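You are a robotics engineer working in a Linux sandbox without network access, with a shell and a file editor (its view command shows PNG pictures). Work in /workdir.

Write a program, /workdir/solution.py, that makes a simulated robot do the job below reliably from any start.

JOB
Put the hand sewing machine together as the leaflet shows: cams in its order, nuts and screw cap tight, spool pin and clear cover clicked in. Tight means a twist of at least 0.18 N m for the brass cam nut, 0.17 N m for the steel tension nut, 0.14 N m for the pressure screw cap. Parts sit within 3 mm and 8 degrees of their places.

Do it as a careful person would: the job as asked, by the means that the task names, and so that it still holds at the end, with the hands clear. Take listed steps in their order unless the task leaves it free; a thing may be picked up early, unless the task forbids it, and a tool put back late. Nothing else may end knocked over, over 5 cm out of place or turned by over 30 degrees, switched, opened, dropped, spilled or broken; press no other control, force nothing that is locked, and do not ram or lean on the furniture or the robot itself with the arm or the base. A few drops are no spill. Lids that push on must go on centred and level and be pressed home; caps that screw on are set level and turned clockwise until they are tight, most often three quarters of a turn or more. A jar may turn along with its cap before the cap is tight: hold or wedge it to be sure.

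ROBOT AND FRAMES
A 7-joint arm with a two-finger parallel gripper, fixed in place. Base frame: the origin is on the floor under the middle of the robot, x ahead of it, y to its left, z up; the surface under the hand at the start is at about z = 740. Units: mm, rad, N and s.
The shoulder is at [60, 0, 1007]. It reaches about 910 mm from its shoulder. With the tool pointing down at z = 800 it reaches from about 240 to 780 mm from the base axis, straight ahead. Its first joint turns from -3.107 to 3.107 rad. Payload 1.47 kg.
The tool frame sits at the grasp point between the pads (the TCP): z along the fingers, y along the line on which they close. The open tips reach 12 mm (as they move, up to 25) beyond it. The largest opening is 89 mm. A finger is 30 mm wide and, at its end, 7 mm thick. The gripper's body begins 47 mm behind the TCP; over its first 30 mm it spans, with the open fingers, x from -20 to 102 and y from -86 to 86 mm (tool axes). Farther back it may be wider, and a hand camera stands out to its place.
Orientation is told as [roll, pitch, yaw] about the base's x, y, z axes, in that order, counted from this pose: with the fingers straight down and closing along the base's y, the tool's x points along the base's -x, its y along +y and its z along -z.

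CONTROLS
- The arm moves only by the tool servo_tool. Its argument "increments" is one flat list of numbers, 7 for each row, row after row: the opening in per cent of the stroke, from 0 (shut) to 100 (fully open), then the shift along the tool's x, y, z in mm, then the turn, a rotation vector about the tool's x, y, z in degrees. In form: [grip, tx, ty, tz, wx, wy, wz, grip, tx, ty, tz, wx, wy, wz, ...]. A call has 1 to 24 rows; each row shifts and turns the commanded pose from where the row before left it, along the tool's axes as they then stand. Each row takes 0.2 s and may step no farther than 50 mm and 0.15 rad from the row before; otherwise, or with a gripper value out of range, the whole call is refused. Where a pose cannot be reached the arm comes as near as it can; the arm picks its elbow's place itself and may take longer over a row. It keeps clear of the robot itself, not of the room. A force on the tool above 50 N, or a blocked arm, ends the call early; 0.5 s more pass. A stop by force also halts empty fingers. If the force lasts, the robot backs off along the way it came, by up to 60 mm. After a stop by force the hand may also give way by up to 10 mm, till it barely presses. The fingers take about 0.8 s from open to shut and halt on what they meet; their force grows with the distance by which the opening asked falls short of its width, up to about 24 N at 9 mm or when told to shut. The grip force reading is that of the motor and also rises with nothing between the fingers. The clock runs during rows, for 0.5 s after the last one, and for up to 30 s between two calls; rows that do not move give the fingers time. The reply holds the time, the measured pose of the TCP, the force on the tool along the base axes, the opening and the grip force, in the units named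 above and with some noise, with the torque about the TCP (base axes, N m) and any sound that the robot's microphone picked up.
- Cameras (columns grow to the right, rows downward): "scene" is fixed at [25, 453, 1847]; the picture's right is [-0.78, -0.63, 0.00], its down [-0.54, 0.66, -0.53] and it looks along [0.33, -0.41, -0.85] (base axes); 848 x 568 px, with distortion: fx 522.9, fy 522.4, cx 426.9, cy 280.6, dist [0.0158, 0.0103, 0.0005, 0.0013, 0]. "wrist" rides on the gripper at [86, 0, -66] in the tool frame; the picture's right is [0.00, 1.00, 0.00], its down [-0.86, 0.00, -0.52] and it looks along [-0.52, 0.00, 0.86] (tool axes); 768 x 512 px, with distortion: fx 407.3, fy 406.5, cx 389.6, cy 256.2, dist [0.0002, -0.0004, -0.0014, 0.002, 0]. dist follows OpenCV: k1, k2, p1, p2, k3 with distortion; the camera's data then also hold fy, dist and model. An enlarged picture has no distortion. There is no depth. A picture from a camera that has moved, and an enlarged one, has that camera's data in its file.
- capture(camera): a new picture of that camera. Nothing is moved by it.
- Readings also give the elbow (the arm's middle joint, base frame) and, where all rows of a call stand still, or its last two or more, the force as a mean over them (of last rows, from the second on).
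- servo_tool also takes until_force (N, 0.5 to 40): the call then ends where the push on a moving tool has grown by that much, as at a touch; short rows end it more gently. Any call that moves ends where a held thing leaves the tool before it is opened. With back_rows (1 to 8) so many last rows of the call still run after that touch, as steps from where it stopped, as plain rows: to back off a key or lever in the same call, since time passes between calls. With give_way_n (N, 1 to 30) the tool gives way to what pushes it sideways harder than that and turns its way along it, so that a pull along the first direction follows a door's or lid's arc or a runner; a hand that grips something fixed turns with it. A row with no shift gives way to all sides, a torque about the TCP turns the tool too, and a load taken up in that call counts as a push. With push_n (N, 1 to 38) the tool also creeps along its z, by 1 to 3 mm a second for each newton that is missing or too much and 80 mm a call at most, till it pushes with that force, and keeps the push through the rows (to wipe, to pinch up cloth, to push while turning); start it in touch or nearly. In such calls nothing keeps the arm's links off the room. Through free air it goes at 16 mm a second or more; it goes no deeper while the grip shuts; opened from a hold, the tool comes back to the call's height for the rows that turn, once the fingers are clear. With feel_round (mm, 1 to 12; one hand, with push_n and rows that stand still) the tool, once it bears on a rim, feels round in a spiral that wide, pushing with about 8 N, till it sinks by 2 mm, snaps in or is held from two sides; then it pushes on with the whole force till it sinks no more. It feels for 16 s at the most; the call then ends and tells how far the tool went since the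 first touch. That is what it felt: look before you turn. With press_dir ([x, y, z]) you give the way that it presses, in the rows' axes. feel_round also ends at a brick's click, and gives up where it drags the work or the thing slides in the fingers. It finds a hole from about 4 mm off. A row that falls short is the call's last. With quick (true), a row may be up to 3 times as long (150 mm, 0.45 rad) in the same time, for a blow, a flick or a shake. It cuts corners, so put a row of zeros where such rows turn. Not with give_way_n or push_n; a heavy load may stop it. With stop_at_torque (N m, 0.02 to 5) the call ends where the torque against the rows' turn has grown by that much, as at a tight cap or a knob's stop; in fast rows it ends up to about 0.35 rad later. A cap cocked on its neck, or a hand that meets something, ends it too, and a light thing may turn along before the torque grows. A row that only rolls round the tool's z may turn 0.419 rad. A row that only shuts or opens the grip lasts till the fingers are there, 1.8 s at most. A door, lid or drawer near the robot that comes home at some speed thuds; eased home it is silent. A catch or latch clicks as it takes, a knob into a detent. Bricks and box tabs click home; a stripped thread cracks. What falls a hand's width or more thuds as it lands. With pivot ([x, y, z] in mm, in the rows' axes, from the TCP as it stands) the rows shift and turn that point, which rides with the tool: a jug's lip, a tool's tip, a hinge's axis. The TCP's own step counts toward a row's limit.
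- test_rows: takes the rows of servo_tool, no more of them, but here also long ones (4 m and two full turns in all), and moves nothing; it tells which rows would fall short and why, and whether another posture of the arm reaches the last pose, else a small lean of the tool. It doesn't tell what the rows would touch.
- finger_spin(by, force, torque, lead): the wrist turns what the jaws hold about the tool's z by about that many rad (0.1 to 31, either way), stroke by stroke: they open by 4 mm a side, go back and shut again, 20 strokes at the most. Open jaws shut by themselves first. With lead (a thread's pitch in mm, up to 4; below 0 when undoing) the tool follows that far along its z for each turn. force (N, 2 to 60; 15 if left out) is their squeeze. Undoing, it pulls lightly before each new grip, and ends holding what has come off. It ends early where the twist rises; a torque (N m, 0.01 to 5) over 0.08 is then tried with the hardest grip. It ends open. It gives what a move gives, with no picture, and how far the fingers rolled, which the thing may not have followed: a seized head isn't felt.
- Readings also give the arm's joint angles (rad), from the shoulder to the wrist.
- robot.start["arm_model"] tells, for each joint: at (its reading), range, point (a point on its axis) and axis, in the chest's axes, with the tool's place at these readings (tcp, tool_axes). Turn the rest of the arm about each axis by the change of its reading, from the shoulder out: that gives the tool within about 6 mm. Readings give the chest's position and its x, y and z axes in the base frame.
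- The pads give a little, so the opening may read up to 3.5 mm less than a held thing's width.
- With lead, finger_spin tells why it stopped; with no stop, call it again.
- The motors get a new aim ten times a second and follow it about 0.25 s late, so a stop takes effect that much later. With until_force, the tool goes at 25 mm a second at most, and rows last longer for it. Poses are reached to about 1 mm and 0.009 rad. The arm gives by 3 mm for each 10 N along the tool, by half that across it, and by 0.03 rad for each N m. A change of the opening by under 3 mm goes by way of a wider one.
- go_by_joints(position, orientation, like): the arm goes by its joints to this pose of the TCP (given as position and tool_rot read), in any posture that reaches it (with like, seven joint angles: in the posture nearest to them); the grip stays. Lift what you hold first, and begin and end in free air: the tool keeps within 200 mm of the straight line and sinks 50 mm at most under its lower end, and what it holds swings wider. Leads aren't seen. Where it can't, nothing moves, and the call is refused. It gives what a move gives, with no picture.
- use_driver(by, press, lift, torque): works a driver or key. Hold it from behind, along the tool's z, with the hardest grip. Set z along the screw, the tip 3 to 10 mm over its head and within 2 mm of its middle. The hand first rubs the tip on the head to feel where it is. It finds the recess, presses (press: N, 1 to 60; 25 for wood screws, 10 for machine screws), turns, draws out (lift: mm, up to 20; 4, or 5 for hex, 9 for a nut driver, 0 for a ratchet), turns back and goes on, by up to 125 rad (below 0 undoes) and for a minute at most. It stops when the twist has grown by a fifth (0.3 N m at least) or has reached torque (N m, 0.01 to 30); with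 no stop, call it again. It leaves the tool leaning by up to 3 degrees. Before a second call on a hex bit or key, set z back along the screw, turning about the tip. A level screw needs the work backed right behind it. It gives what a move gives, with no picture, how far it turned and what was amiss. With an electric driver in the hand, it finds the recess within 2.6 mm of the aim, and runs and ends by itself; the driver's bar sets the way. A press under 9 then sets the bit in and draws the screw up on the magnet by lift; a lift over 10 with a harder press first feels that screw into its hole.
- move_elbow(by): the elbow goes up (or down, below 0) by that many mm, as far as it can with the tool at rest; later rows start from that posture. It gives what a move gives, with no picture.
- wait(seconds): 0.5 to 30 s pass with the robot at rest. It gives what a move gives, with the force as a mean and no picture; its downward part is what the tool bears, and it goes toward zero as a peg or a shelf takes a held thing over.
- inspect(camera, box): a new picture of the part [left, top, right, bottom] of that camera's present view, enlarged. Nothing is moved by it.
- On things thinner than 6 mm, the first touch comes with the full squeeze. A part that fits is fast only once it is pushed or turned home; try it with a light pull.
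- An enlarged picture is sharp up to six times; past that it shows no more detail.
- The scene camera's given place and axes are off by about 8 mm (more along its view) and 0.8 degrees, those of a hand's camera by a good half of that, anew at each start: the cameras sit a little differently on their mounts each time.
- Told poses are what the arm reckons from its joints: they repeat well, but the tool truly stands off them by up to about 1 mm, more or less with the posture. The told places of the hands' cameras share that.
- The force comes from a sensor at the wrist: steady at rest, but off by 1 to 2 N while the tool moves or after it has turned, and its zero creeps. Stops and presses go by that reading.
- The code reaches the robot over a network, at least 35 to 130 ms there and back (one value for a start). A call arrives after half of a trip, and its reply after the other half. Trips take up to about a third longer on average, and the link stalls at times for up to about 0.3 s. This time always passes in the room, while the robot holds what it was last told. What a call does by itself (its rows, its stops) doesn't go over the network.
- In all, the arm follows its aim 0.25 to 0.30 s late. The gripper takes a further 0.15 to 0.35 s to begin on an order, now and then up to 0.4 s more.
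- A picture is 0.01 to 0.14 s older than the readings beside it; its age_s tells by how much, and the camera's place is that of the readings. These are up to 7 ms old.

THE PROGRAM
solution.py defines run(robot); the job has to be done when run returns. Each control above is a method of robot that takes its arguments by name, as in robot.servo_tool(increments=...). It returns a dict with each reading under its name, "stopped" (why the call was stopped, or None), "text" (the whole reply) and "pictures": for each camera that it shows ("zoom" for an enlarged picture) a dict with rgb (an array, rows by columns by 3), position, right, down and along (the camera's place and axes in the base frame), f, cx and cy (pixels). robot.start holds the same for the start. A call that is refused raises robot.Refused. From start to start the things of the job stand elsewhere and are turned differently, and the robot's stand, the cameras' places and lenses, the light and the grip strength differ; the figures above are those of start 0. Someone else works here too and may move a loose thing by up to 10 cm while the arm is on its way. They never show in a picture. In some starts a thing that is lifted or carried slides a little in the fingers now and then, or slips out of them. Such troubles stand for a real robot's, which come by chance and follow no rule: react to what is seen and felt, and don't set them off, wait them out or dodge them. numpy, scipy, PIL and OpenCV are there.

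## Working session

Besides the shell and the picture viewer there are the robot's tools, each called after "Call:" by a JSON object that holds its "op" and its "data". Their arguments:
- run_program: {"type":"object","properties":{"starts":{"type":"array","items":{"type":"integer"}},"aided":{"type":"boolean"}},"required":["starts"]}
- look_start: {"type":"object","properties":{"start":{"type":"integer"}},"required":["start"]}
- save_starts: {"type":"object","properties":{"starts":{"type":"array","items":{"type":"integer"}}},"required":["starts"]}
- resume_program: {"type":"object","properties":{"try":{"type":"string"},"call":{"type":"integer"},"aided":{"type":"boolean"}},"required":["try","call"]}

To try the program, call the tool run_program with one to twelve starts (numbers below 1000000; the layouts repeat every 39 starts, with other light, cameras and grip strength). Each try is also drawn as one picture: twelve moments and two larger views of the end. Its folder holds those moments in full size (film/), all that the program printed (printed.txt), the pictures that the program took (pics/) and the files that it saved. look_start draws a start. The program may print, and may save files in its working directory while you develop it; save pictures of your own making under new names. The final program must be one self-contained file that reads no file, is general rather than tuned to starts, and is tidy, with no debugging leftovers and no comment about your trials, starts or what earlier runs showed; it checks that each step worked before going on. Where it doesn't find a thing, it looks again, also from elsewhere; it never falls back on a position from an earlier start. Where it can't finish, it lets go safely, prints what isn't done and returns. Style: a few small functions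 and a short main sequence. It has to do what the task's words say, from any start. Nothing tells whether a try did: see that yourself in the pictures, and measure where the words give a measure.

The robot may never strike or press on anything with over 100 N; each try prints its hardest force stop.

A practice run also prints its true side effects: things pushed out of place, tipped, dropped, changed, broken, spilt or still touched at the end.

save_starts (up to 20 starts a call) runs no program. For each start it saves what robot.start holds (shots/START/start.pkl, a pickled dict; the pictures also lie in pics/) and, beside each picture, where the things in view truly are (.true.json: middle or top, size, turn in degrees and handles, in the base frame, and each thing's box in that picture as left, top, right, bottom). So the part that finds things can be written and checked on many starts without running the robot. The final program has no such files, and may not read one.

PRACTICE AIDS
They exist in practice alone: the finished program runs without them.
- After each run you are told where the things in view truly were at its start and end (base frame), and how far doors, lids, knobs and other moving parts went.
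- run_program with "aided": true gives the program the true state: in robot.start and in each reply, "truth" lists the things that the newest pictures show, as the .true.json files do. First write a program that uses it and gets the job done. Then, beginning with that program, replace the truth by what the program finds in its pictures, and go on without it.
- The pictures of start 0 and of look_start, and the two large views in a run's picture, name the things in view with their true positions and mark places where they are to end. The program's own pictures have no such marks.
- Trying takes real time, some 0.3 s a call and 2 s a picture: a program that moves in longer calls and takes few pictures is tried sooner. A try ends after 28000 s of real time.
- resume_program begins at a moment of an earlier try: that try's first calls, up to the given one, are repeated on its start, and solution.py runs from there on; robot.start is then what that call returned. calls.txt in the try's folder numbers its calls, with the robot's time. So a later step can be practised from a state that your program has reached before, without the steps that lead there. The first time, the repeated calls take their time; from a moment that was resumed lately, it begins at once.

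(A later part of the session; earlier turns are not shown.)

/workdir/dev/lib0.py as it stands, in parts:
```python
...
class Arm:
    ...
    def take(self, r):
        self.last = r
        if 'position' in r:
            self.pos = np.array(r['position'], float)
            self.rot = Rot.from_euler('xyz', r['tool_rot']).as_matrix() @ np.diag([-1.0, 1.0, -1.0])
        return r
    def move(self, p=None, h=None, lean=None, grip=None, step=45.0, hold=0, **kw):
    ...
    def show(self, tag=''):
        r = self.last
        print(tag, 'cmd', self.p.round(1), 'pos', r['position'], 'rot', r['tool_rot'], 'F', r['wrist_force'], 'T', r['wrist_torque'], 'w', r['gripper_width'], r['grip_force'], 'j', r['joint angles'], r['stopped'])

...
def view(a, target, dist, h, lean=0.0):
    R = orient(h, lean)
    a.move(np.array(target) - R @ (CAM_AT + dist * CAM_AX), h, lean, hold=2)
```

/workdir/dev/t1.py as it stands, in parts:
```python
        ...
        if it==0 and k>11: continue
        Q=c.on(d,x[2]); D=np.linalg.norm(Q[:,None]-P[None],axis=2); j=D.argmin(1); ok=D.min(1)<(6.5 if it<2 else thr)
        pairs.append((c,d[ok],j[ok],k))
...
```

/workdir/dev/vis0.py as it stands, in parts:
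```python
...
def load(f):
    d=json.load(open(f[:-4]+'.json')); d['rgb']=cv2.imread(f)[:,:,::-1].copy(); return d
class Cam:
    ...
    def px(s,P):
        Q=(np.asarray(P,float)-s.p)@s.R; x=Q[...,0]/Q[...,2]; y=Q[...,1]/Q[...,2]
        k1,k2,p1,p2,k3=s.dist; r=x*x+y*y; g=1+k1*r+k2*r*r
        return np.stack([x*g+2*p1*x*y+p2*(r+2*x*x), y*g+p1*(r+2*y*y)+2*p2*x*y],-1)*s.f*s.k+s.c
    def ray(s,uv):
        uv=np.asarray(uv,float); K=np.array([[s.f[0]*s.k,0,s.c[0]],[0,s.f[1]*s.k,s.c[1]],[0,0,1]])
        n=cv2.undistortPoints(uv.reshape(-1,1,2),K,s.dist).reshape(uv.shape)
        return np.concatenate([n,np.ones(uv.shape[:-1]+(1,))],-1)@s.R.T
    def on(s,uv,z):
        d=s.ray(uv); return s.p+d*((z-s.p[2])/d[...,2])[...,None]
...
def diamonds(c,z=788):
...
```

```bash
cd /workdir; cat > dev/t2.py <<'EOF'
import sys; sys.path.insert(0,'dev')
from vis0 import *
fs=sorted(glob.glob('runs/005_start0/pics/*_wrist.png'))[1:]
for f in fs[:4]:
    c=Cam(load(f)); print(f,{k:v for k,v in c.d.items() if k!='rgb'})
    P=c.on(diamonds(c),801); P=P[np.lexsort((P[:,1],P[:,0]//20))]
    print(P[:8,:2].round(1).tolist())
EOF
python3 dev/t2.py; head -14 runs/005_start0/printed.txt | cut -c1-220
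```

```text
runs/005_start0/pics/002_wrist.png {'position': [317.0, -209.4, 1168.8], 'right': [-0.6754, 0.7374, -0.0001], 'down': [0.6322, 0.5791, 0.5148], 'along': [0.3797, 0.3477, -0.8574], 'f': 407.3, 'cx': 389.6, 'cy': 256.2, 'fy': 406.5, 'dist': [0.0002, -0.0004, -0.0014, 0.002, 0], 'model': 'radial', 'age_s': 0.034}
[[426.9, -220.0], [426.9, -206.9], [427.0, -193.7], [427.1, -180.5], [427.3, -167.4], [427.1, -153.9], [427.2, -140.8], [427.3, -127.7]]
runs/005_start0/pics/004_wrist.png {'position': [481.0, -282.3, 1168.2], 'right': [-1.0, -0.0008, 0.0009], 'down': [-0.0002, 0.8556, 0.5177], 'along': [-0.0012, 0.5177, -0.8556], 'f': 407.3, 'cx': 389.6, 'cy': 256.2, 'fy': 406.5, 'dist': [0.0002, -0.0004, -0.0014, 0.002, 0], 'model': 'radial', 'age_s': 0.035}
[[414.2, -223.8], [414.7, -89.4], [414.8, -36.0], [414.9, -22.6], [426.3, -174.2], [426.3, -161.1], [426.4, -147.7], [426.4, -134.6]]
runs/005_start0/pics/007_wrist.png {'position': [479.7, -112.4, 1166.9], 'right': [-1.0, -0.0008, -0.0054], 'down': [-0.0015, 0.9898, 0.1431], 'along': [0.0052, 0.1431, -0.9897], 'f': 407.3, 'cx': 389.6, 'cy': 256.2, 'fy': 406.5, 'dist': [0.0002, -0.0004, -0.0014, 0.002, 0], 'model': 'radial', 'age_s': 0.028}
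[[425.9, -213.4], [425.9, -200.2], [425.9, -187.1], [425.9, -174.0], [425.9, -160.9], [426.0, -147.8], [425.9, -134.7], [426.0, -121.5]]
runs/005_start0/pics/009_wrist.png {'position': [635.1, -218.7, 1168.8], 'right': [-0.7182, -0.6959, 0.0007], 'down': [-0.5962, 0.6159, 0.5149], 'along': [-0.3588, 0.3694, -0.8573], 'f': 407.3, 'cx': 389.6, 'cy': 256.2, 'fy': 406.5, 'dist': [0.0002, -0.0004, -0.0014, 0.002, 0], 'model': 'radial', 'age_s': 0.019}
[[476.7, 239.2], [553.3, -210.3], [553.1, -197.1], [553.2, -183.9], [553.3, -170.7], [553.3, -157.5], [553.3, -144.3], [553.4, -131.1]]
-3.141592653589793 -0.0
 cmd [ 379.7 -151.9 1102.3] pos [379.9, -151.5, 1102.1] rot [0.0, 0.002, 0.744] F [1.8, -1.7, 1.4] T [0.26, 0.25, 0.0] w 88.8 0.1 j [-0.244, -0.419, -0.152, 2.054, -0.063, 1.501, 2.021] None
 cmd [ 480.1 -196.1 1102.3] pos [480.0, -196.2, 1102.0] rot [0.0, -0.002, 1.573] F [3.7, -2.7, 2.8] T [0.42, 0.53, 0.0] w 88.8 0.1 j [-0.162, -0.045, -0.267, 1.703, -0.01, 1.484, 1.141] None
 cmd [ 480.   -59.1 1072. ] pos [479.5, -58.8, 1072.0] rot [-0.007, 0.4, 1.571] F [4.4, -1.7, 2.2] T [0.36, 0.58, -0.25] w 88.8 0.2 j [0.009, -0.202, 0.061, 1.998, -0.394, 1.382, 1.719] None
 cmd [ 574.8 -157.6 1102.3] pos [574.6, -157.3, 1102.2] rot [0.0, 0.004, 2.342] F [5.0, -3.3, 3.9] T [0.5, 0.73, 0.01] w 88.8 0.1 j [-0.14, 0.23, -0.188, 1.372, 0.042, 1.541, 0.476] None
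 cmd [ 616.1  -60.  1102.3] pos [615.8, -59.6, 1102.0] rot [0.0, 0.003, -3.14] F [5.4, -3.6, 3.9] T [0.54, 0.77, 0.01] w 88.8 0.1 j [-0.073, 0.312, -0.044, 1.255, 0.014, 1.573, -0.117] None
 cmd [ 513.4  -60.  1099.8] pos [513.4, -59.6, 1099.8] rot [-0.002, 0.299, -3.14] F [5.8, -3.3, 3.4] T [0.48, 0.95, 0.17] w 88.8 0.2 j [-0.084, -0.307, -0.058, 2.066, 0.031, 1.087, -0.155] None
 cmd [ 438.4  -60.  1068.8] pos [438.4, -59.4, 1068.3] rot [-0.002, 0.55, 3.138] F [5.7, -2.3, 3.3] T [0.3, 0.97, 0.19] w 88.8 0.0 j [-0.073, -0.749, -0.106, 2.588, 0.024, 0.756, -0.183] None
 cmd [ 574.8   37.6 1102.3] pos [574.8, 37.9, 1102.3] rot [0.002, -0.001, -2.339] F [5.2, -3.5, 4.0] T [0.53, 0.74, 0.01] w 88.8 0.0 j [0.188, 0.145, -0.127, 1.48, 0.017, 1.518, -0.742] None
 cmd [ 480.1   76.1 1102.3] pos [479.8, 76.3, 1101.6] rot [0.002, 0.002, -1.571] F [4.0, -2.6, 2.5] T [0.39, 0.57, 0.01] w 88.8 0.2 j [0.25, -0.171, -0.063, 1.84, -0.009, 1.471, -1.382] None
 cmd [ 480.   -60.9 1072. ] pos [479.4, -60.7, 1072.3] rot [0.002, 0.396, -1.573] F [3.8, -2.3, 3.0] T [0.15, 0.51, 0.24] w 88.8 0.2 j [0.082, -0.119, -0.407, 1.883, 0.33, 1.499, -1.934] None
 cmd [ 389.4   41.5 1102.3] pos [388.3, 41.3, 1102.4] rot [0.002, 0.004, -0.843] F [2.5, -1.9, 1.5] T [0.29, 0.36, 0.01] w 88.8 0.0 j [0.272, -0.492, -0.11, 2.114, -0.049, 1.517, -2.122] None
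 cmd [ 269.2  175.9 1135.1] pos [268.0, 176.2, 1135.0] rot [0.0, -0.302, -0.841] F [2.9, -1.4, 1.7] T [0.27, 0.45, -0.05] w 88.8 0.1 j [0.372, -0.71, 0.365, 2.149, -0.066, 1.646, -1.649] None
 cmd [ 451.3   33.4 1081.9] pos [450.4, 33.1, 1081.2] rot [-0.004, -0.197, -0.842] F [2.2, -2.0, 1.7] T [0.33, 0.34, -0.01] w 88.8 0.0 j [0.255, -0.384, -0.058, 2.124, -0.201, 1.307, -2.056] None
```

```bash
cd /workdir; for dy in -66 -53; do sed -i "s/^x=np.r_.*/x=np.r_[486,$dy,801,-np.pi\/2,13.2,66.2,0,0,0,0,0,0,0]; x[6]=(-59.4-x[1]); x[7]=0/" dev/t1.py; sed -i 's/6.5 if it<2/9 if it<2/' dev/t1.py; python3 dev/t1.py | head -7 | tail -3; done;  python3 dev/t1.py | tail -n +8
```

```text
[485.6359, -66.156, 800.5218, -1.5706, 13.1768, 66.0283, 2.8313, -3.4823, -0.8423, 0.0009, 0.0093, 0.001, -0.0] 0.1419587670051404 1281
[485.636, -66.155, 800.5166, -1.5706, 13.1767, 66.0277, 2.838, -3.472, -0.7044, 0.001, 0.0092, 0.001, -0.0003] 0.14120963844241732 1279
[485.636, -66.155, 800.5166, -1.5706, 13.1767, 66.0277, 2.838, -3.472, -0.7048, 0.001, 0.0092, 0.001, -0.0003] 0.14121069132576722 1279
[479.9028, -53.1465, 800.8503, -1.5712, 13.2242, 66.186, -9.4006, 5.4455, -1.2595, 0.0091, 0.0072, 0.0009, 0.0] 0.15021055651113183 475
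[479.9158, -53.1547, 800.8851, -1.571, 13.2231, 66.1798, -9.8503, 5.3816, -10.2486, 0.0088, 0.0082, 0.0007, 0.0231] 0.12779761586959063 475
[479.9158, -53.1547, 800.8851, -1.571, 13.2231, 66.1798, -9.8503, 5.3816, -10.2486, 0.0088, 0.0082, 0.0007, 0.0231] 0.1277977187524056 475
/012_wrist.png 35 [ 0.27 -0.  ] [0.4  0.08] 0.021
/014_wrist.png 24 [-0.02  0.12] [0.21 0.08] 0.024
/016_wrist.png 48 [0.14 0.04] [0.25 0.08] 0.049
/026_wrist.png 28 [0.07 0.06] [0.3  0.24] 0.018
/028_wrist.png 23 [-0.03 -0.27] [0.11 0.19] 0.044
s/030_zoom.png 7 [1.38 0.05] [1.09 0.13] 0.036
s/040_zoom.png 3 [ 0.2  -0.28] [0.08 0.01] 0.025
s/044_zoom.png 37 [-0.28  0.02] [0.27 0.14] 0.041
s/047_zoom.png 27 [-0.12 -0.06] [0.28 0.13] 0.044
s/072_zoom.png 5 [-0.04  0.28] [0.1 0. ] 0.048
```

```bash
cd /workdir; cat >> dev/vis0.py <<'EOF'
def tri(obs):
    A=np.zeros((3,3)); b=np.zeros(3)
    for c,uv in obs:
        d=c.ray(np.array(uv,float)); d/=np.linalg.norm(d); M=np.eye(3)-np.outer(d,d); A+=M; b+=M@c.p
    return np.linalg.solve(A,b)
def edge_fit(cams,outline,x,reaches=(3,1.5,0.8,0.5),minc=4,verbose=False):
    """outline(x,cam)->list of (N,3) polylines"""
    from scipy.ndimage import map_coordinates
    x=np.array(x,float)
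    for c in cams:
        if not hasattr(c,'sm'): c.sm=cv2.GaussianBlur(np.sqrt(c.rgb.astype(np.float32))*16,(0,0),1.0)
    for reach in reaches:
        obs=[]
        for c in cams:
            L=outline(x,c); P=np.concatenate(L); uv=c.px(P)
            t=np.concatenate([np.gradient(c.px(l),axis=0) for l in L]); n=t[:,::-1]*[1,-1]; n/=np.linalg.norm(n,axis=1)[:,None]+1e-9
            sc=c.f[0]/np.linalg.norm(P.mean(0)-c.p); s=np.arange(-int(reach*sc)-2,int(reach*sc)+2.1,0.5)
            g=(uv[:,None]+n[:,None]*s[None,:,None]).astype(np.float32)
            pr=cv2.remap(c.sm,g[...,0],g[...,1],cv2.INTER_CUBIC)
            G=np.linalg.norm(pr[:,2:]-pr[:,:-2],axis=2); s=s[1:-1]
            j=(G*np.exp(-0.5*(s/(reach*sc))**2))[:,1:-1].argmax(1)+1; i=np.arange(len(j))
            a,b,d=G[i,j-1],G[i,j],G[i,j+1]; off=s[j]+0.5*np.clip(0.5*(a-d)/np.minimum(a-2*b+d,-1e-6),-1,1)
            ok=(b>minc)&(uv[:,0]>5)&(uv[:,1]>5)&(uv[:,0]<c.rgb.shape[1]-5)&(uv[:,1]<c.rgb.shape[0]-5)
            obs.append((c,uv+n*off[:,None],n,ok/sc))
        def res(x): return np.concatenate([((c.px(np.concatenate(outline(x,c)))-q)*n).sum(1)*w for c,q,n,w in obs])
        s=least_squares(res,x,loss='cauchy',f_scale=max(0.12,reach/6)); x=s.x
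    r=s.fun[s.fun!=0]
    return x,np.median(np.abs(r)),len(r)
def draw(c,L,col=(0,255,0),im=None,z=1):
    im=cv2.resize(c.rgb,None,fx=z,fy=z,interpolation=cv2.INTER_CUBIC) if im is None else im
    for l in L:
        for q in (c.px(l)+0.5)*z-0.5: cv2.circle(im,(int(q[0]*16),int(q[1]*16)),12,col,-1,cv2.LINE_AA,4)
    return im
def crop(im,q,s):
    return cv2.getRectSubPix(im,(s,s),(float(q[0]),float(q[1])))
def sheet(ims,cols,out):
    h=max(i.shape[0] for i in ims); w=max(i.shape[1] for i in ims); rows=(len(ims)+cols-1)//cols
    M=np.zeros((rows*h,cols*w,3),np.uint8)
    for k,i in enumerate(ims): M[k//cols*h:k//cols*h+i.shape[0],k%cols*w:k%cols*w+i.shape[1]]=i
    cv2.imwrite(out,M[:,:,::-1],[1,90])
EOF
cat > dev/m0.py <<'EOF'
import sys; sys.path.insert(0,'dev')
from vis0 import *
np.set_printoptions(suppress=True,precision=2)
FIX=np.array([2.838,-3.472,-0.8,0.001,0.0092,0.001])
O=np.array([485.636,-66.155,740]); A=Rot.from_euler('z',-1.5706).as_matrix()
W=lambda q: O+np.asarray(q,float)@A.T
M=lambda p: (np.asarray(p)-O)@A
Z={int(f[-12:-9]):Cam(load(f),FIX) for f in sorted(glob.glob('runs/005_start0/pics/*_zoom.png'))[:-1]}
def circ(u,v,z,r,n=60,a0=0,a1=2*np.pi):
    t=np.linspace(a0,a1,n); return W(np.stack([u+r*np.cos(t),v+r*np.sin(t),z+0*t],1))
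def seg(a,b,n=15): return W(np.linspace(a,b,n))
def sq(u,v,z,h,e=0.85):
    return [seg([u-h*e,v+s*h,z],[u+h*e,v+s*h,z]) for s in(-1,1)]+[seg([u+s*h,v-h*e,z],[u+s*h,v+h*e,z]) for s in(-1,1)]
def sil(c,u,v,z0,z1,r,n=15):
    d=M(c.p)[:2]-[u,v]; D=np.linalg.norm(d); a=np.arctan2(d[1],d[0]); b=np.arccos(min(1,r/D))
    return [seg([u+r*np.cos(a+s*b),v+r*np.sin(a+s*b),z0],[u+r*np.cos(a+s*b),v+r*np.sin(a+s*b),z1],n) for s in(-1,1)]
if __name__=='__main__':
    for n,o in dict(stud=[(44,315,303),(40,318,338)],tens=[(44,632,312),(40,627,415)],hole=[(47,237,305),(42,238,312)],shaft=[(47,588,327),(42,578,468)],tip=[(72,492,258),(74,352,182)],base=[(72,327,258),(74,355,332)],
       tb=[(44,592,298),(40,592,303)], deck=[(47,543,303),(42,543,298)]).items():
        print(n,M(tri([(Z[k],(x,y)) for k,x,y in o])))
    print(M(Z[61].on(np.array([(163,1193-1029),(308,1193-1029),(304,1307-1029),(169,1307-1029)])/0.6,800.3)))
EOF
python3 dev/m0.py
```

```text
stud [-68.8    0.38 235.61]
tens [ -8.76   0.53 261.8 ]
hole [ 53.22   0.25 225.68]
shaft [120.02   0.23 276.31]
tip [249.22 -58.1  141.89]
base [197.11 -57.82 145.18]
tb [ -8.42   0.03 222.09]
deck [120.83  -0.01 220.19]
[[-157.9   -29.22   60.3 ]
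 [-157.79   21.25   60.3 ]
 [-107.6    21.62   60.3 ]
 [-107.78  -29.13   60.3 ]]
```

```bash
cd /workdir; cat > dev/m1.py <<'EOF'
from m0 import *
ims=[]
def go(name,ks,outl,x0,ctr,size=240,z=1,**kw):
    cs=[Z[k] for k in ks]; x,r,n=edge_fit(cs,outl,x0,**kw); print(name,x,round(r,2),n)
    for c in cs[:4]:
        im=draw(c,outl(x,c),z=z); ims.append(cv2.resize(crop(im,(c.px(W(ctr))+.5)*z-.5,size),(240,240)))
go('boss2',[33,37,42,47,52,56],lambda x,c:[circ(x[0],x[1],x[2],x[3]),circ(x[0],x[1],x[2],x[4],30)],[53.2,0,225,19,3.5],[53,0,225],reaches=(2,1,.6,.5),minc=2)
go('boss1',[30,40,44,49,54],lambda x,c:[circ(*x)],[-8.7,0,223,16],[-8.7,0,225],minc=2)
go('deck',[33,37,42,47,52,56],lambda x,c:[circ(*x)],[120.3,0,221,35],[120,0,225],size=400,minc=2)
go('stud',[30,35,40,44,49,54],lambda x,c:[circ(x[0],x[1],x[2],x[3],20)]+sil(c,x[0],x[1],225,233,x[4]),[-68.8,0.3,235.6,3.2,4],[-68.8,0,232],size=240,z=2,reaches=(1,.6,.4))
go('tens',[40,44,49,54],lambda x,c:[circ(x[0],x[1],x[2],x[3],20)]+sil(c,x[0],x[1],248,259,x[4]),[-8.8,0.3,261.8,2.4,3],[-8.8,0,250],size=240,z=1.5,reaches=(1,.6,.4))
go('shaft',[42,47,52,56],lambda x,c:[circ(x[0],x[1],x[2],x[3],20)]+sil(c,x[0],x[1],266,274,x[4]),[120,0.2,276.3,2.4,3],[120,0,266],size=240,z=1.5,reaches=(1,.6,.4))
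go('sq',[42,47,52,56],lambda x,c:sq(*x),[120,0.2,261,5.3],[120,0,266],size=240,z=1.5,reaches=(1.5,1,.6,.4))
go('recess',[61,64,66,44],lambda x,c:sq(*x),[-132.7,-3.8,60.3,25.3],[-132.7,-3.8,60],size=360,reaches=(1.5,1,.6,.4))
go('well',[61,64,66,44],lambda x,c:[circ(*x)],[-132.7,-3.8,57,17.5],[-132.7,-3.8,60],size=360,reaches=(2,1,.6,.4))
def pin(x,c):
    v,z,r,dv,dz=x; d=M(c.p)[1:]-[v,z]; D=np.linalg.norm(d); a=np.arctan2(d[1],d[0]); b=np.arccos(r/D)
    return [seg([200,v+r*np.cos(a+s*b),z+r*np.sin(a+s*b)],[242,v+dv+r*np.cos(a+s*b),z+dz+r*np.sin(a+s*b)],30) for s in (-1,1)]
go('pin',[72,74,77],pin,[-58,143,4,0,0],[222,-58,143],size=300,reaches=(2,1,.6,.4))
sheet(ims,8,'v/a.jpg')
EOF
cd /workdir && PYTHONPATH=dev python3 dev/m1.py
```

```text
Traceback (most recent call last):
  File "/workdir/dev/m1.py", line 1, in <module>
    from m0 import *
  File "/workdir/dev/m0.py", line 2, in <module>
    from vis0 import *
  File "/workdir/dev/vis0.py", line 1, in <module>
    import numpy as np, cv2, json, glob
ModuleNotFoundError: No module named 'cv2'
```

View /workdir/v/a.jpg

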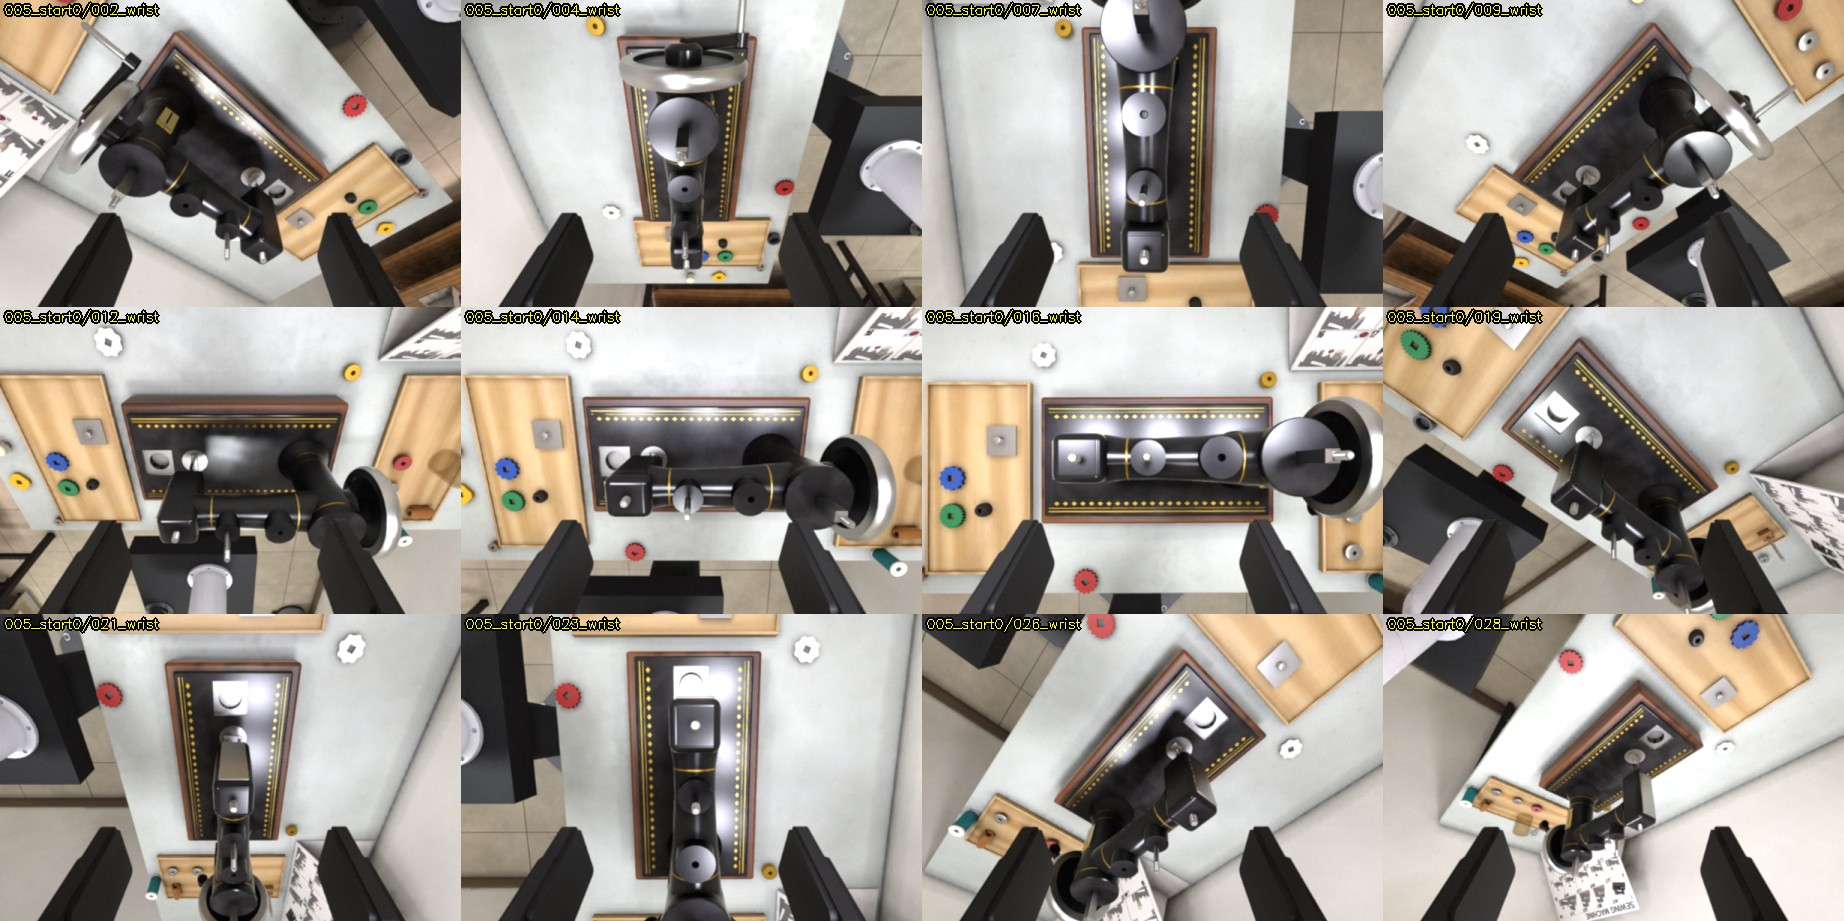

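```bash
cd /workdir && python3 dev/m1.py
```

```text
boss2 [ 53.28  -0.05 225.09  18.04   3.41] 0.14 534
boss1 [ -8.87   0.08 225.04  15.05] 0.21 288
deck [120.34  -0.12 224.12  33.97] 0.2 320
stud [-68.52   0.2  237.21   3.22   3.86] 0.19 298
tens [ -9.07   0.34 262.23   2.16   2.86] 0.15 193
shaft [120.69   0.25 276.88   2.26   2.6 ] 0.16 192
sq [120.26  -0.04 261.05   5.08] 0.2 207
recess [-132.66   -4.06   60.95   25.58] 0.09 235
well [-132.56   -4.05   54.68   17.41] 0.12 197
pin [-57.84 140.65   3.9   -0.16   0.21] 0.07 174
```

View /workdir/v/a.jpg

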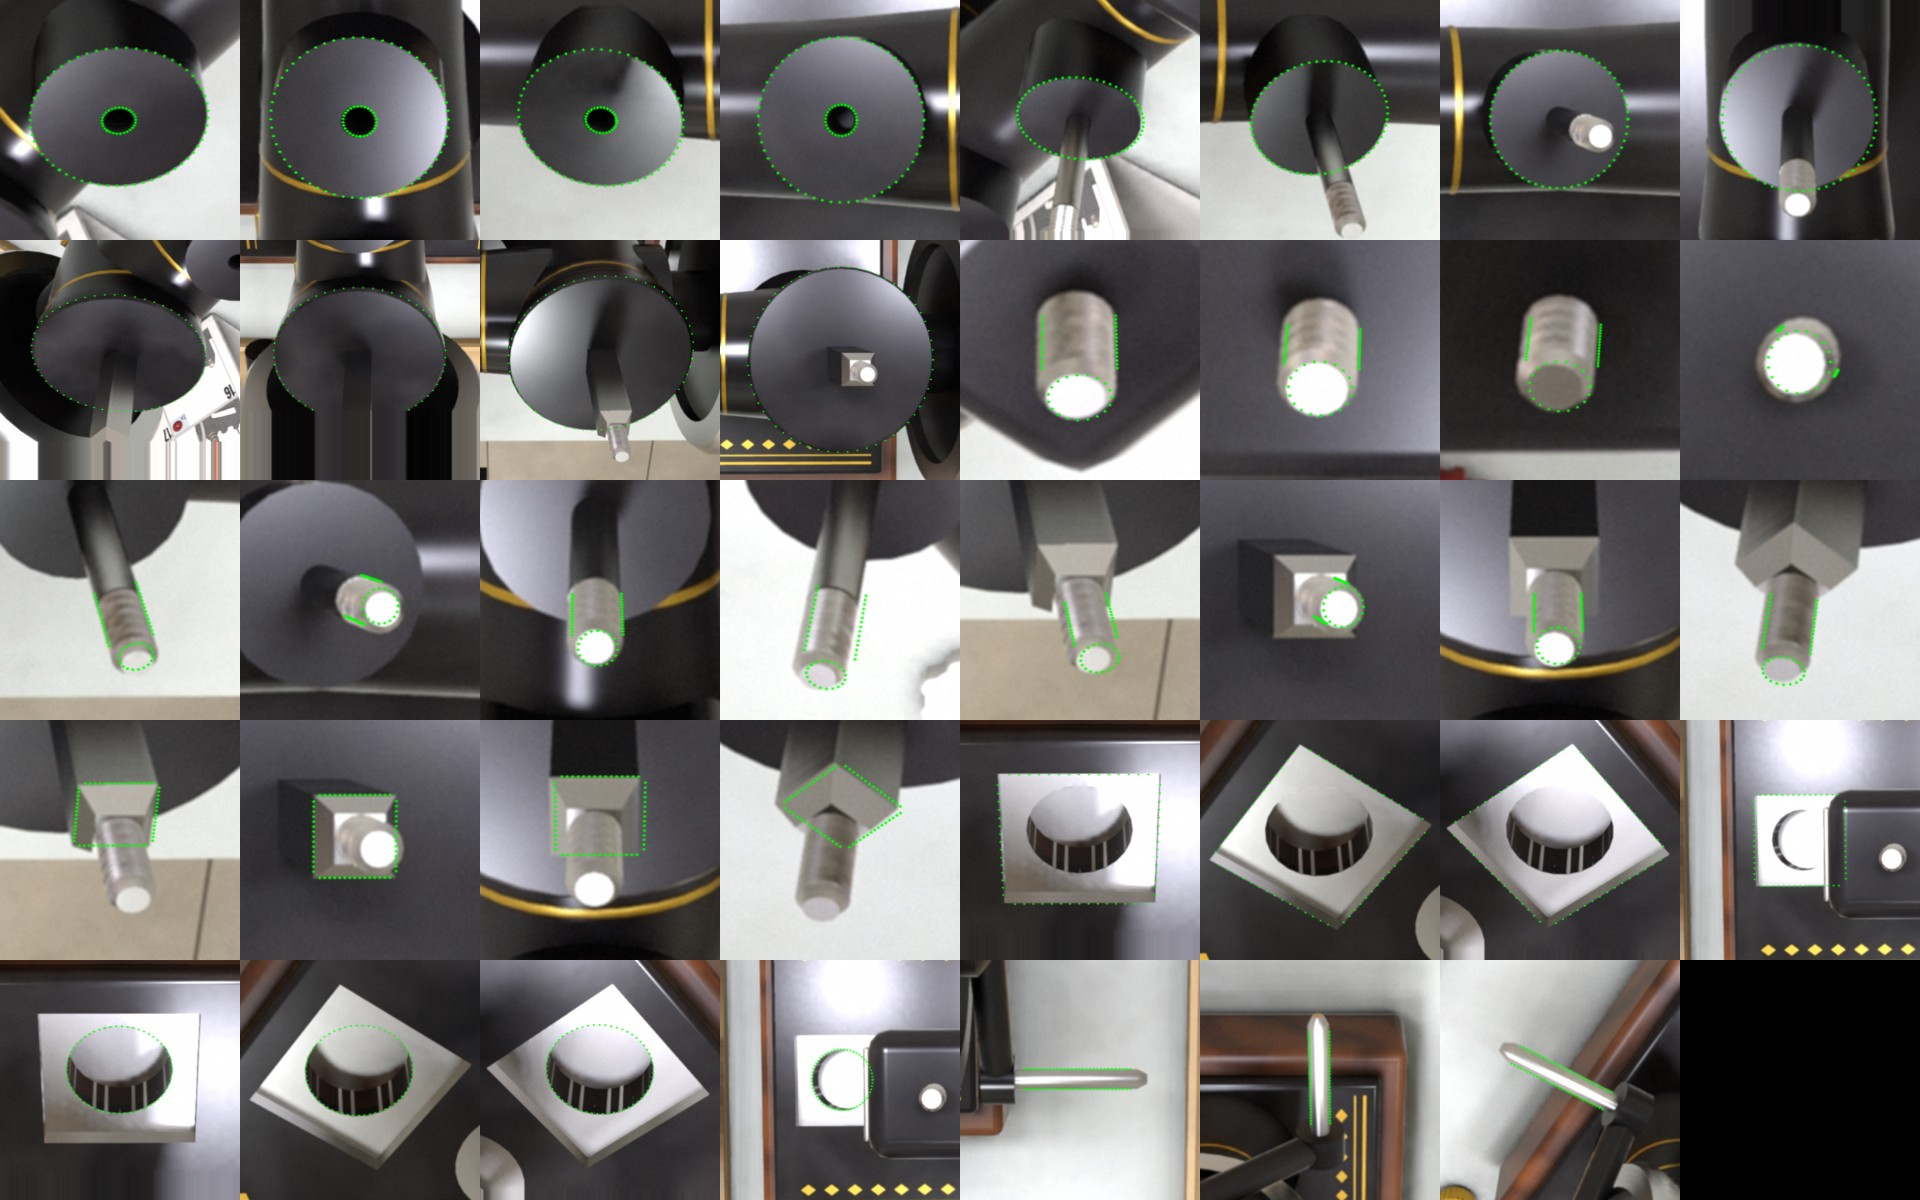

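```bash
cd /workdir; cat dev/lib0.py > solution.py; cat >> solution.py <<'EOF'
def run(robot):
    a = Arm(robot)
    parts = [(327,-482,761),(327,-398,758),(455,-398,758),(455,-482,779),(273,-446,768),(535,-575,747),(585,-482,785),(624,-260,747),
             (668,129,744),(519,198,758),(455,282,753),(391,282,753),(401,228,757),(274,57,744),(272,218,747),(288,344,746),(401,386,744),(485,378,752)]
    for p in parts:
        az = np.arctan2(p[1], p[0]-60)
        for h, lean, d in [(az+(1.3 if p[1]>0 else -1.3), -0.5, 400), (az+(2.0 if p[1]>0 else -2.0), 0.3, 520)]:
            view(a, p, d, h, lean)
            robot.inspect(camera='wrist', box=[326,213,454,298])
    a.move([300,-150,1100],-1.57,0)
    a.move([280,-150,790],-1.57,0,hold=2)
    for g in (100,70,50,35,20,10,0):
        a.move([280,-150,775],grip=g,hold=5); a.show('free')
        robot.capture(camera='wrist')
        p0 = a.p.copy()
        a.move([280,-150,745],step=2,until_force=3); a.show('touch')
        a.take(robot.wait(seconds=0.5)); a.show('rest')
        a.move([280,-150,775])
    a.move([280,-150,1000])
    robot.inspect(camera='scene', box=[400,100,700,300])
EOF
```

```text
(no output)
```

Call:
{"op": "run_program", "data": {"starts": [0]}}

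```text
start 0: the program ran to its end; ended at 178 s after 113 calls; force stops 0; side effects: none; picture: runs/006_start0/film.png
truly, at the start (base frame, mm): bobbin case middle [272.0, 218.0, 747.0], turned 106.0 degrees; orange bobbin middle [288.0, 344.0, 746.0], turned 146.0 degrees; bobbin cover plate middle [519.0, 198.0, 758.0], turned -90.0 degrees; blue stitch cam middle [455.0, 282.0, 753.0], turned -90.0 degrees; yellow stitch cam middle [401.0, 386.0, 744.0], turned 176.0 degrees; red stitch cam middle [274.0, 57.0, 744.0], turned 40.0 degrees; white stitch cam middle [668.0, 129.0, 744.0], turned -24.0 degrees; green stitch cam middle [391.0, 282.0, 753.0], turned -90.0 degrees; tension disc middle [327.0, -398.0, 758.0], turned -90.0 degrees; tension disc middle [391.0, -398.0, 758.0], turned -90.0 degrees; spring cup middle [401.0, 228.0, 757.0], turned -7.0 degrees; red spool felt middle [455.0, -398.0, 758.0], turned -90.0 degrees; teal thread spool middle [273.0, -446.0, 768.0], turned 131.0 degrees; wooden crank handle middle [327.0, -482.0, 761.0], turned 91.0 degrees; brass cam nut middle [624.0, -260.0, 747.0], turned 11.0 degrees; clear cam cover middle [455.0, -482.0, 779.0], turned -90.0 degrees
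truly, at the end (base frame, mm): bobbin case middle [272.0, 218.0, 747.0], turned 106.0 degrees; orange bobbin middle [288.0, 344.0, 746.0], turned 146.0 degrees; bobbin cover plate middle [519.0, 198.0, 758.0], turned -90.0 degrees; blue stitch cam middle [455.0, 282.0, 753.0], turned -90.0 degrees; yellow stitch cam middle [401.0, 386.0, 744.0], turned 176.0 degrees; red stitch cam middle [274.0, 57.0, 744.0], turned 40.0 degrees; white stitch cam middle [668.0, 129.0, 744.0], turned -24.0 degrees; green stitch cam middle [391.0, 282.0, 753.0], turned -90.0 degrees; spring cup middle [401.0, 228.0, 757.0], turned -7.0 degrees; red spool felt middle [455.0, -398.0, 758.0], turned -90.0 degrees; teal thread spool middle [273.0, -446.0, 768.0], turned 131.0 degrees; brass cam nut middle [624.0, -260.0, 747.0], turned 11.0 degrees; clear cam cover middle [455.0, -482.0, 779.0], turned -90.0 degrees; steel tension nut middle [535.0, -575.0, 747.0], turned -6.0 degrees; pressure screw cap middle [485.0, 378.0, 752.0], turned -171.0 degrees; spool pin middle [583.0, -482.0, 790.0], turned -90.0 degrees
4, -79.1, 770.7] rot [-0.075, -0.095, 1.443] F [-0.2, 0.0, -0.2] T [0.01, -0.03, 0.0] w 44.8 0.0 j [-0.056, -0.4, -0.501, 3.112, -0.208, 0.36, 1.367] None
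free cmd [ 280. -150.  775.] pos [277.7, -81.1, 799.9] rot [-0.077, -0.094, 1.443] F [0.3, -0.4, 0.0] T [0.06, 0.04, 0.01] w 30.7 0.0 j [-0.108, -0.597, -0.478, 3.101, -0.276, 0.564, 1.415] None
touch cmd [ 280. -150.  745.] pos [280.2, -79.1, 770.8] rot [-0.075, -0.094, 1.443] F [0.2, 0.3, 0.1] T [-0.05, 0.02, 0.0] w 30.7 0.0 j [-0.044, -0.405, -0.527, 3.112, -0.239, 0.361, 1.386] None
rest cmd [ 280. -150.  745.] pos [280.3, -79.1, 770.9] rot [-0.077, -0.094, 1.443] F [-0.1, 0.2, 0.0] T [-0.04, -0.01, 0.0] w 30.7 0.1 j [-0.044, -0.407, -0.527, 3.112, -0.239, 0.361, 1.386] None
free cmd [ 280. -150.  775.] pos [278.2, -81.5, 799.8] rot [-0.077, -0.094, 1.444] F [-0.2, 0.3, 0.2] T [-0.05, -0.03, -0.01] w 18.1 0.1 j [-0.113, -0.592, -0.471, 3.101, -0.265, 0.56, 1.407] None
touch cmd [ 280. -150.  745.] pos [281.0, -78.6, 770.2] rot [-0.077, -0.094, 1.444] F [0.0, -0.3, -0.2] T [0.04, 0.0, 0.01] w 18.1 0.2 j [-0.044, -0.4, -0.518, 3.112, -0.225, 0.356, 1.381] None
rest cmd [ 280. -150.  745.] pos [281.1, -78.6, 770.3] rot [-0.077, -0.094, 1.445] F [0.2, 0.1, -0.2] T [-0.01, 0.02, 0.0] w 18.1 0.1 j [-0.044, -0.4, -0.518, 3.112, -0.225, 0.356, 1.381] None
free cmd [ 280. -150.  775.] pos [277.3, -81.3, 800.3] rot [-0.076, -0.092, 1.445] F [0.1, -0.7, 0.2] T [0.1, 0.02, 0.01] w 8.1 0.1 j [-0.122, -0.597, -0.459, 3.103, -0.258, 0.564, 1.401] None
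touch cmd [ 280. -150.  745.] pos [280.5, -78.6, 770.2] rot [-0.076, -0.092, 1.445] F [-0.2, 0.3, 0.0] T [-0.05, -0.03, -0.01] w 8.1 0.1 j [-0.052, -0.401, -0.508, 3.114, -0.218, 0.356, 1.375] None
rest cmd [ 280. -150.  745.] pos [280.6, -78.6, 770.3] rot [-0.078, -0.092, 1.445] F [-0.1, 0.7, 0.2] T [-0.1, -0.01, -0.01] w 8.1 0.1 j [-0.052, -0.401, -0.508, 3.114, -0.218, 0.356, 1.375] None
free cmd [ 280. -150.  775.] pos [277.8, -81.1, 799.8] rot [-0.073, -0.093, 1.442] F [-0.1, 0.1, -0.3] T [-0.01, -0.01, -0.01] w 0.0 19.7 j [-0.124, -0.588, -0.449, 3.101, -0.248, 0.56, 1.401] None
touch cmd [ 280. -150.  745.] pos [280.6, -79.0, 770.3] rot [-0.073, -0.093, 1.442] F [0.2, 0.0, 0.2] T [0.0, 0.02, 0.01] w 0.0 19.5 j [-0.058, -0.396, -0.496, 3.112, -0.208, 0.358, 1.372] None
rest cmd [ 280. -150.  745.] pos [280.7, -79.2, 770.4] rot [-0.073, -0.093, 1.442] F [0.1, -0.1, -0.1] T [0.02, 0.01, 0.01] w 0.0 19.4 j [-0.058, -0.396, -0.496, 3.112, -0.208, 0.358, 1.372] None
```

```bash
cd /workdir; head -8 runs/006_start0/printed.txt | cut -c1-250; P=runs/006_start0/pics; python3 - <<'EOF'
import sys; sys.path.insert(0,'dev')
from vis0 import *
fs=sorted(glob.glob('runs/006_start0/pics/*_zoom.png'))[:-1]
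ims=[]
for f in fs:
    im=load(f)['rgb'][56:456,184:584].copy(); im=cv2.resize(im,(300,300),interpolation=cv2.INTER_AREA); cv2.putText(im,f[-12:-9],(4,14),0,0.5,(255,0,255),1); ims.append(im)
sheet(ims,6,'v/a.jpg')
EOF
```

```text
free cmd [ 280. -150.  775.] pos [277.7, -81.3, 800.3] rot [-0.073, -0.094, 1.444] F [3.1, -2.6, 3.1] T [0.35, 0.48, 0.09] w 88.8 0.1 j [-0.113, -0.593, -0.471, 3.1, -0.265, 0.567, 1.408] None
touch cmd [ 280. -150.  745.] pos [280.6, -78.6, 770.8] rot [-0.073, -0.094, 1.444] F [0.2, -0.2, 0.4] T [0.03, 0.03, 0.01] w 88.8 0.2 j [-0.044, -0.401, -0.52, 3.11, -0.225, 0.363, 1.381] None
rest cmd [ 280. -150.  745.] pos [280.6, -78.6, 770.9] rot [-0.073, -0.094, 1.444] F [0.0, -0.1, 0.6] T [0.01, 0.01, 0.0] w 88.8 0.0 j [-0.044, -0.401, -0.518, 3.11, -0.225, 0.363, 1.381] None
free cmd [ 280. -150.  775.] pos [278.6, -81.1, 799.9] rot [-0.075, -0.094, 1.444] F [0.5, -0.5, 0.4] T [0.08, 0.09, 0.01] w 62.2 0.0 j [-0.115, -0.586, -0.463, 3.098, -0.255, 0.56, 1.403] None
touch cmd [ 280. -150.  745.] pos [280.7, -79.0, 770.2] rot [-0.073, -0.094, 1.444] F [-0.4, 0.4, -0.2] T [-0.05, -0.06, 0.0] w 62.2 0.1 j [-0.049, -0.398, -0.511, 3.11, -0.215, 0.36, 1.374] None
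rest cmd [ 280. -150.  745.] pos [280.7, -79.0, 770.4] rot [-0.075, -0.094, 1.444] F [-0.2, 0.3, -0.2] T [-0.04, -0.04, 0.0] w 62.2 0.0 j [-0.049, -0.4, -0.511, 3.11, -0.216, 0.358, 1.374] None
free cmd [ 280. -150.  775.] pos [277.4, -81.0, 800.2] rot [-0.075, -0.095, 1.443] F [-0.2, 0.2, -0.1] T [-0.02, -0.03, -0.01] w 44.8 0.1 j [-0.126, -0.593, -0.452, 3.101, -0.248, 0.564, 1.398] None
touch cmd [ 280. -150.  745.] pos [280.4, -79.1, 770.6] rot [-0.075, -0.095, 1.443] F [-0.3, 0.1, 0.2] T [-0.02, -0.05, 0.0] w 44.8 0.1 j [-0.056, -0.4, -0.503, 3.112, -0.208, 0.36, 1.367] None
```

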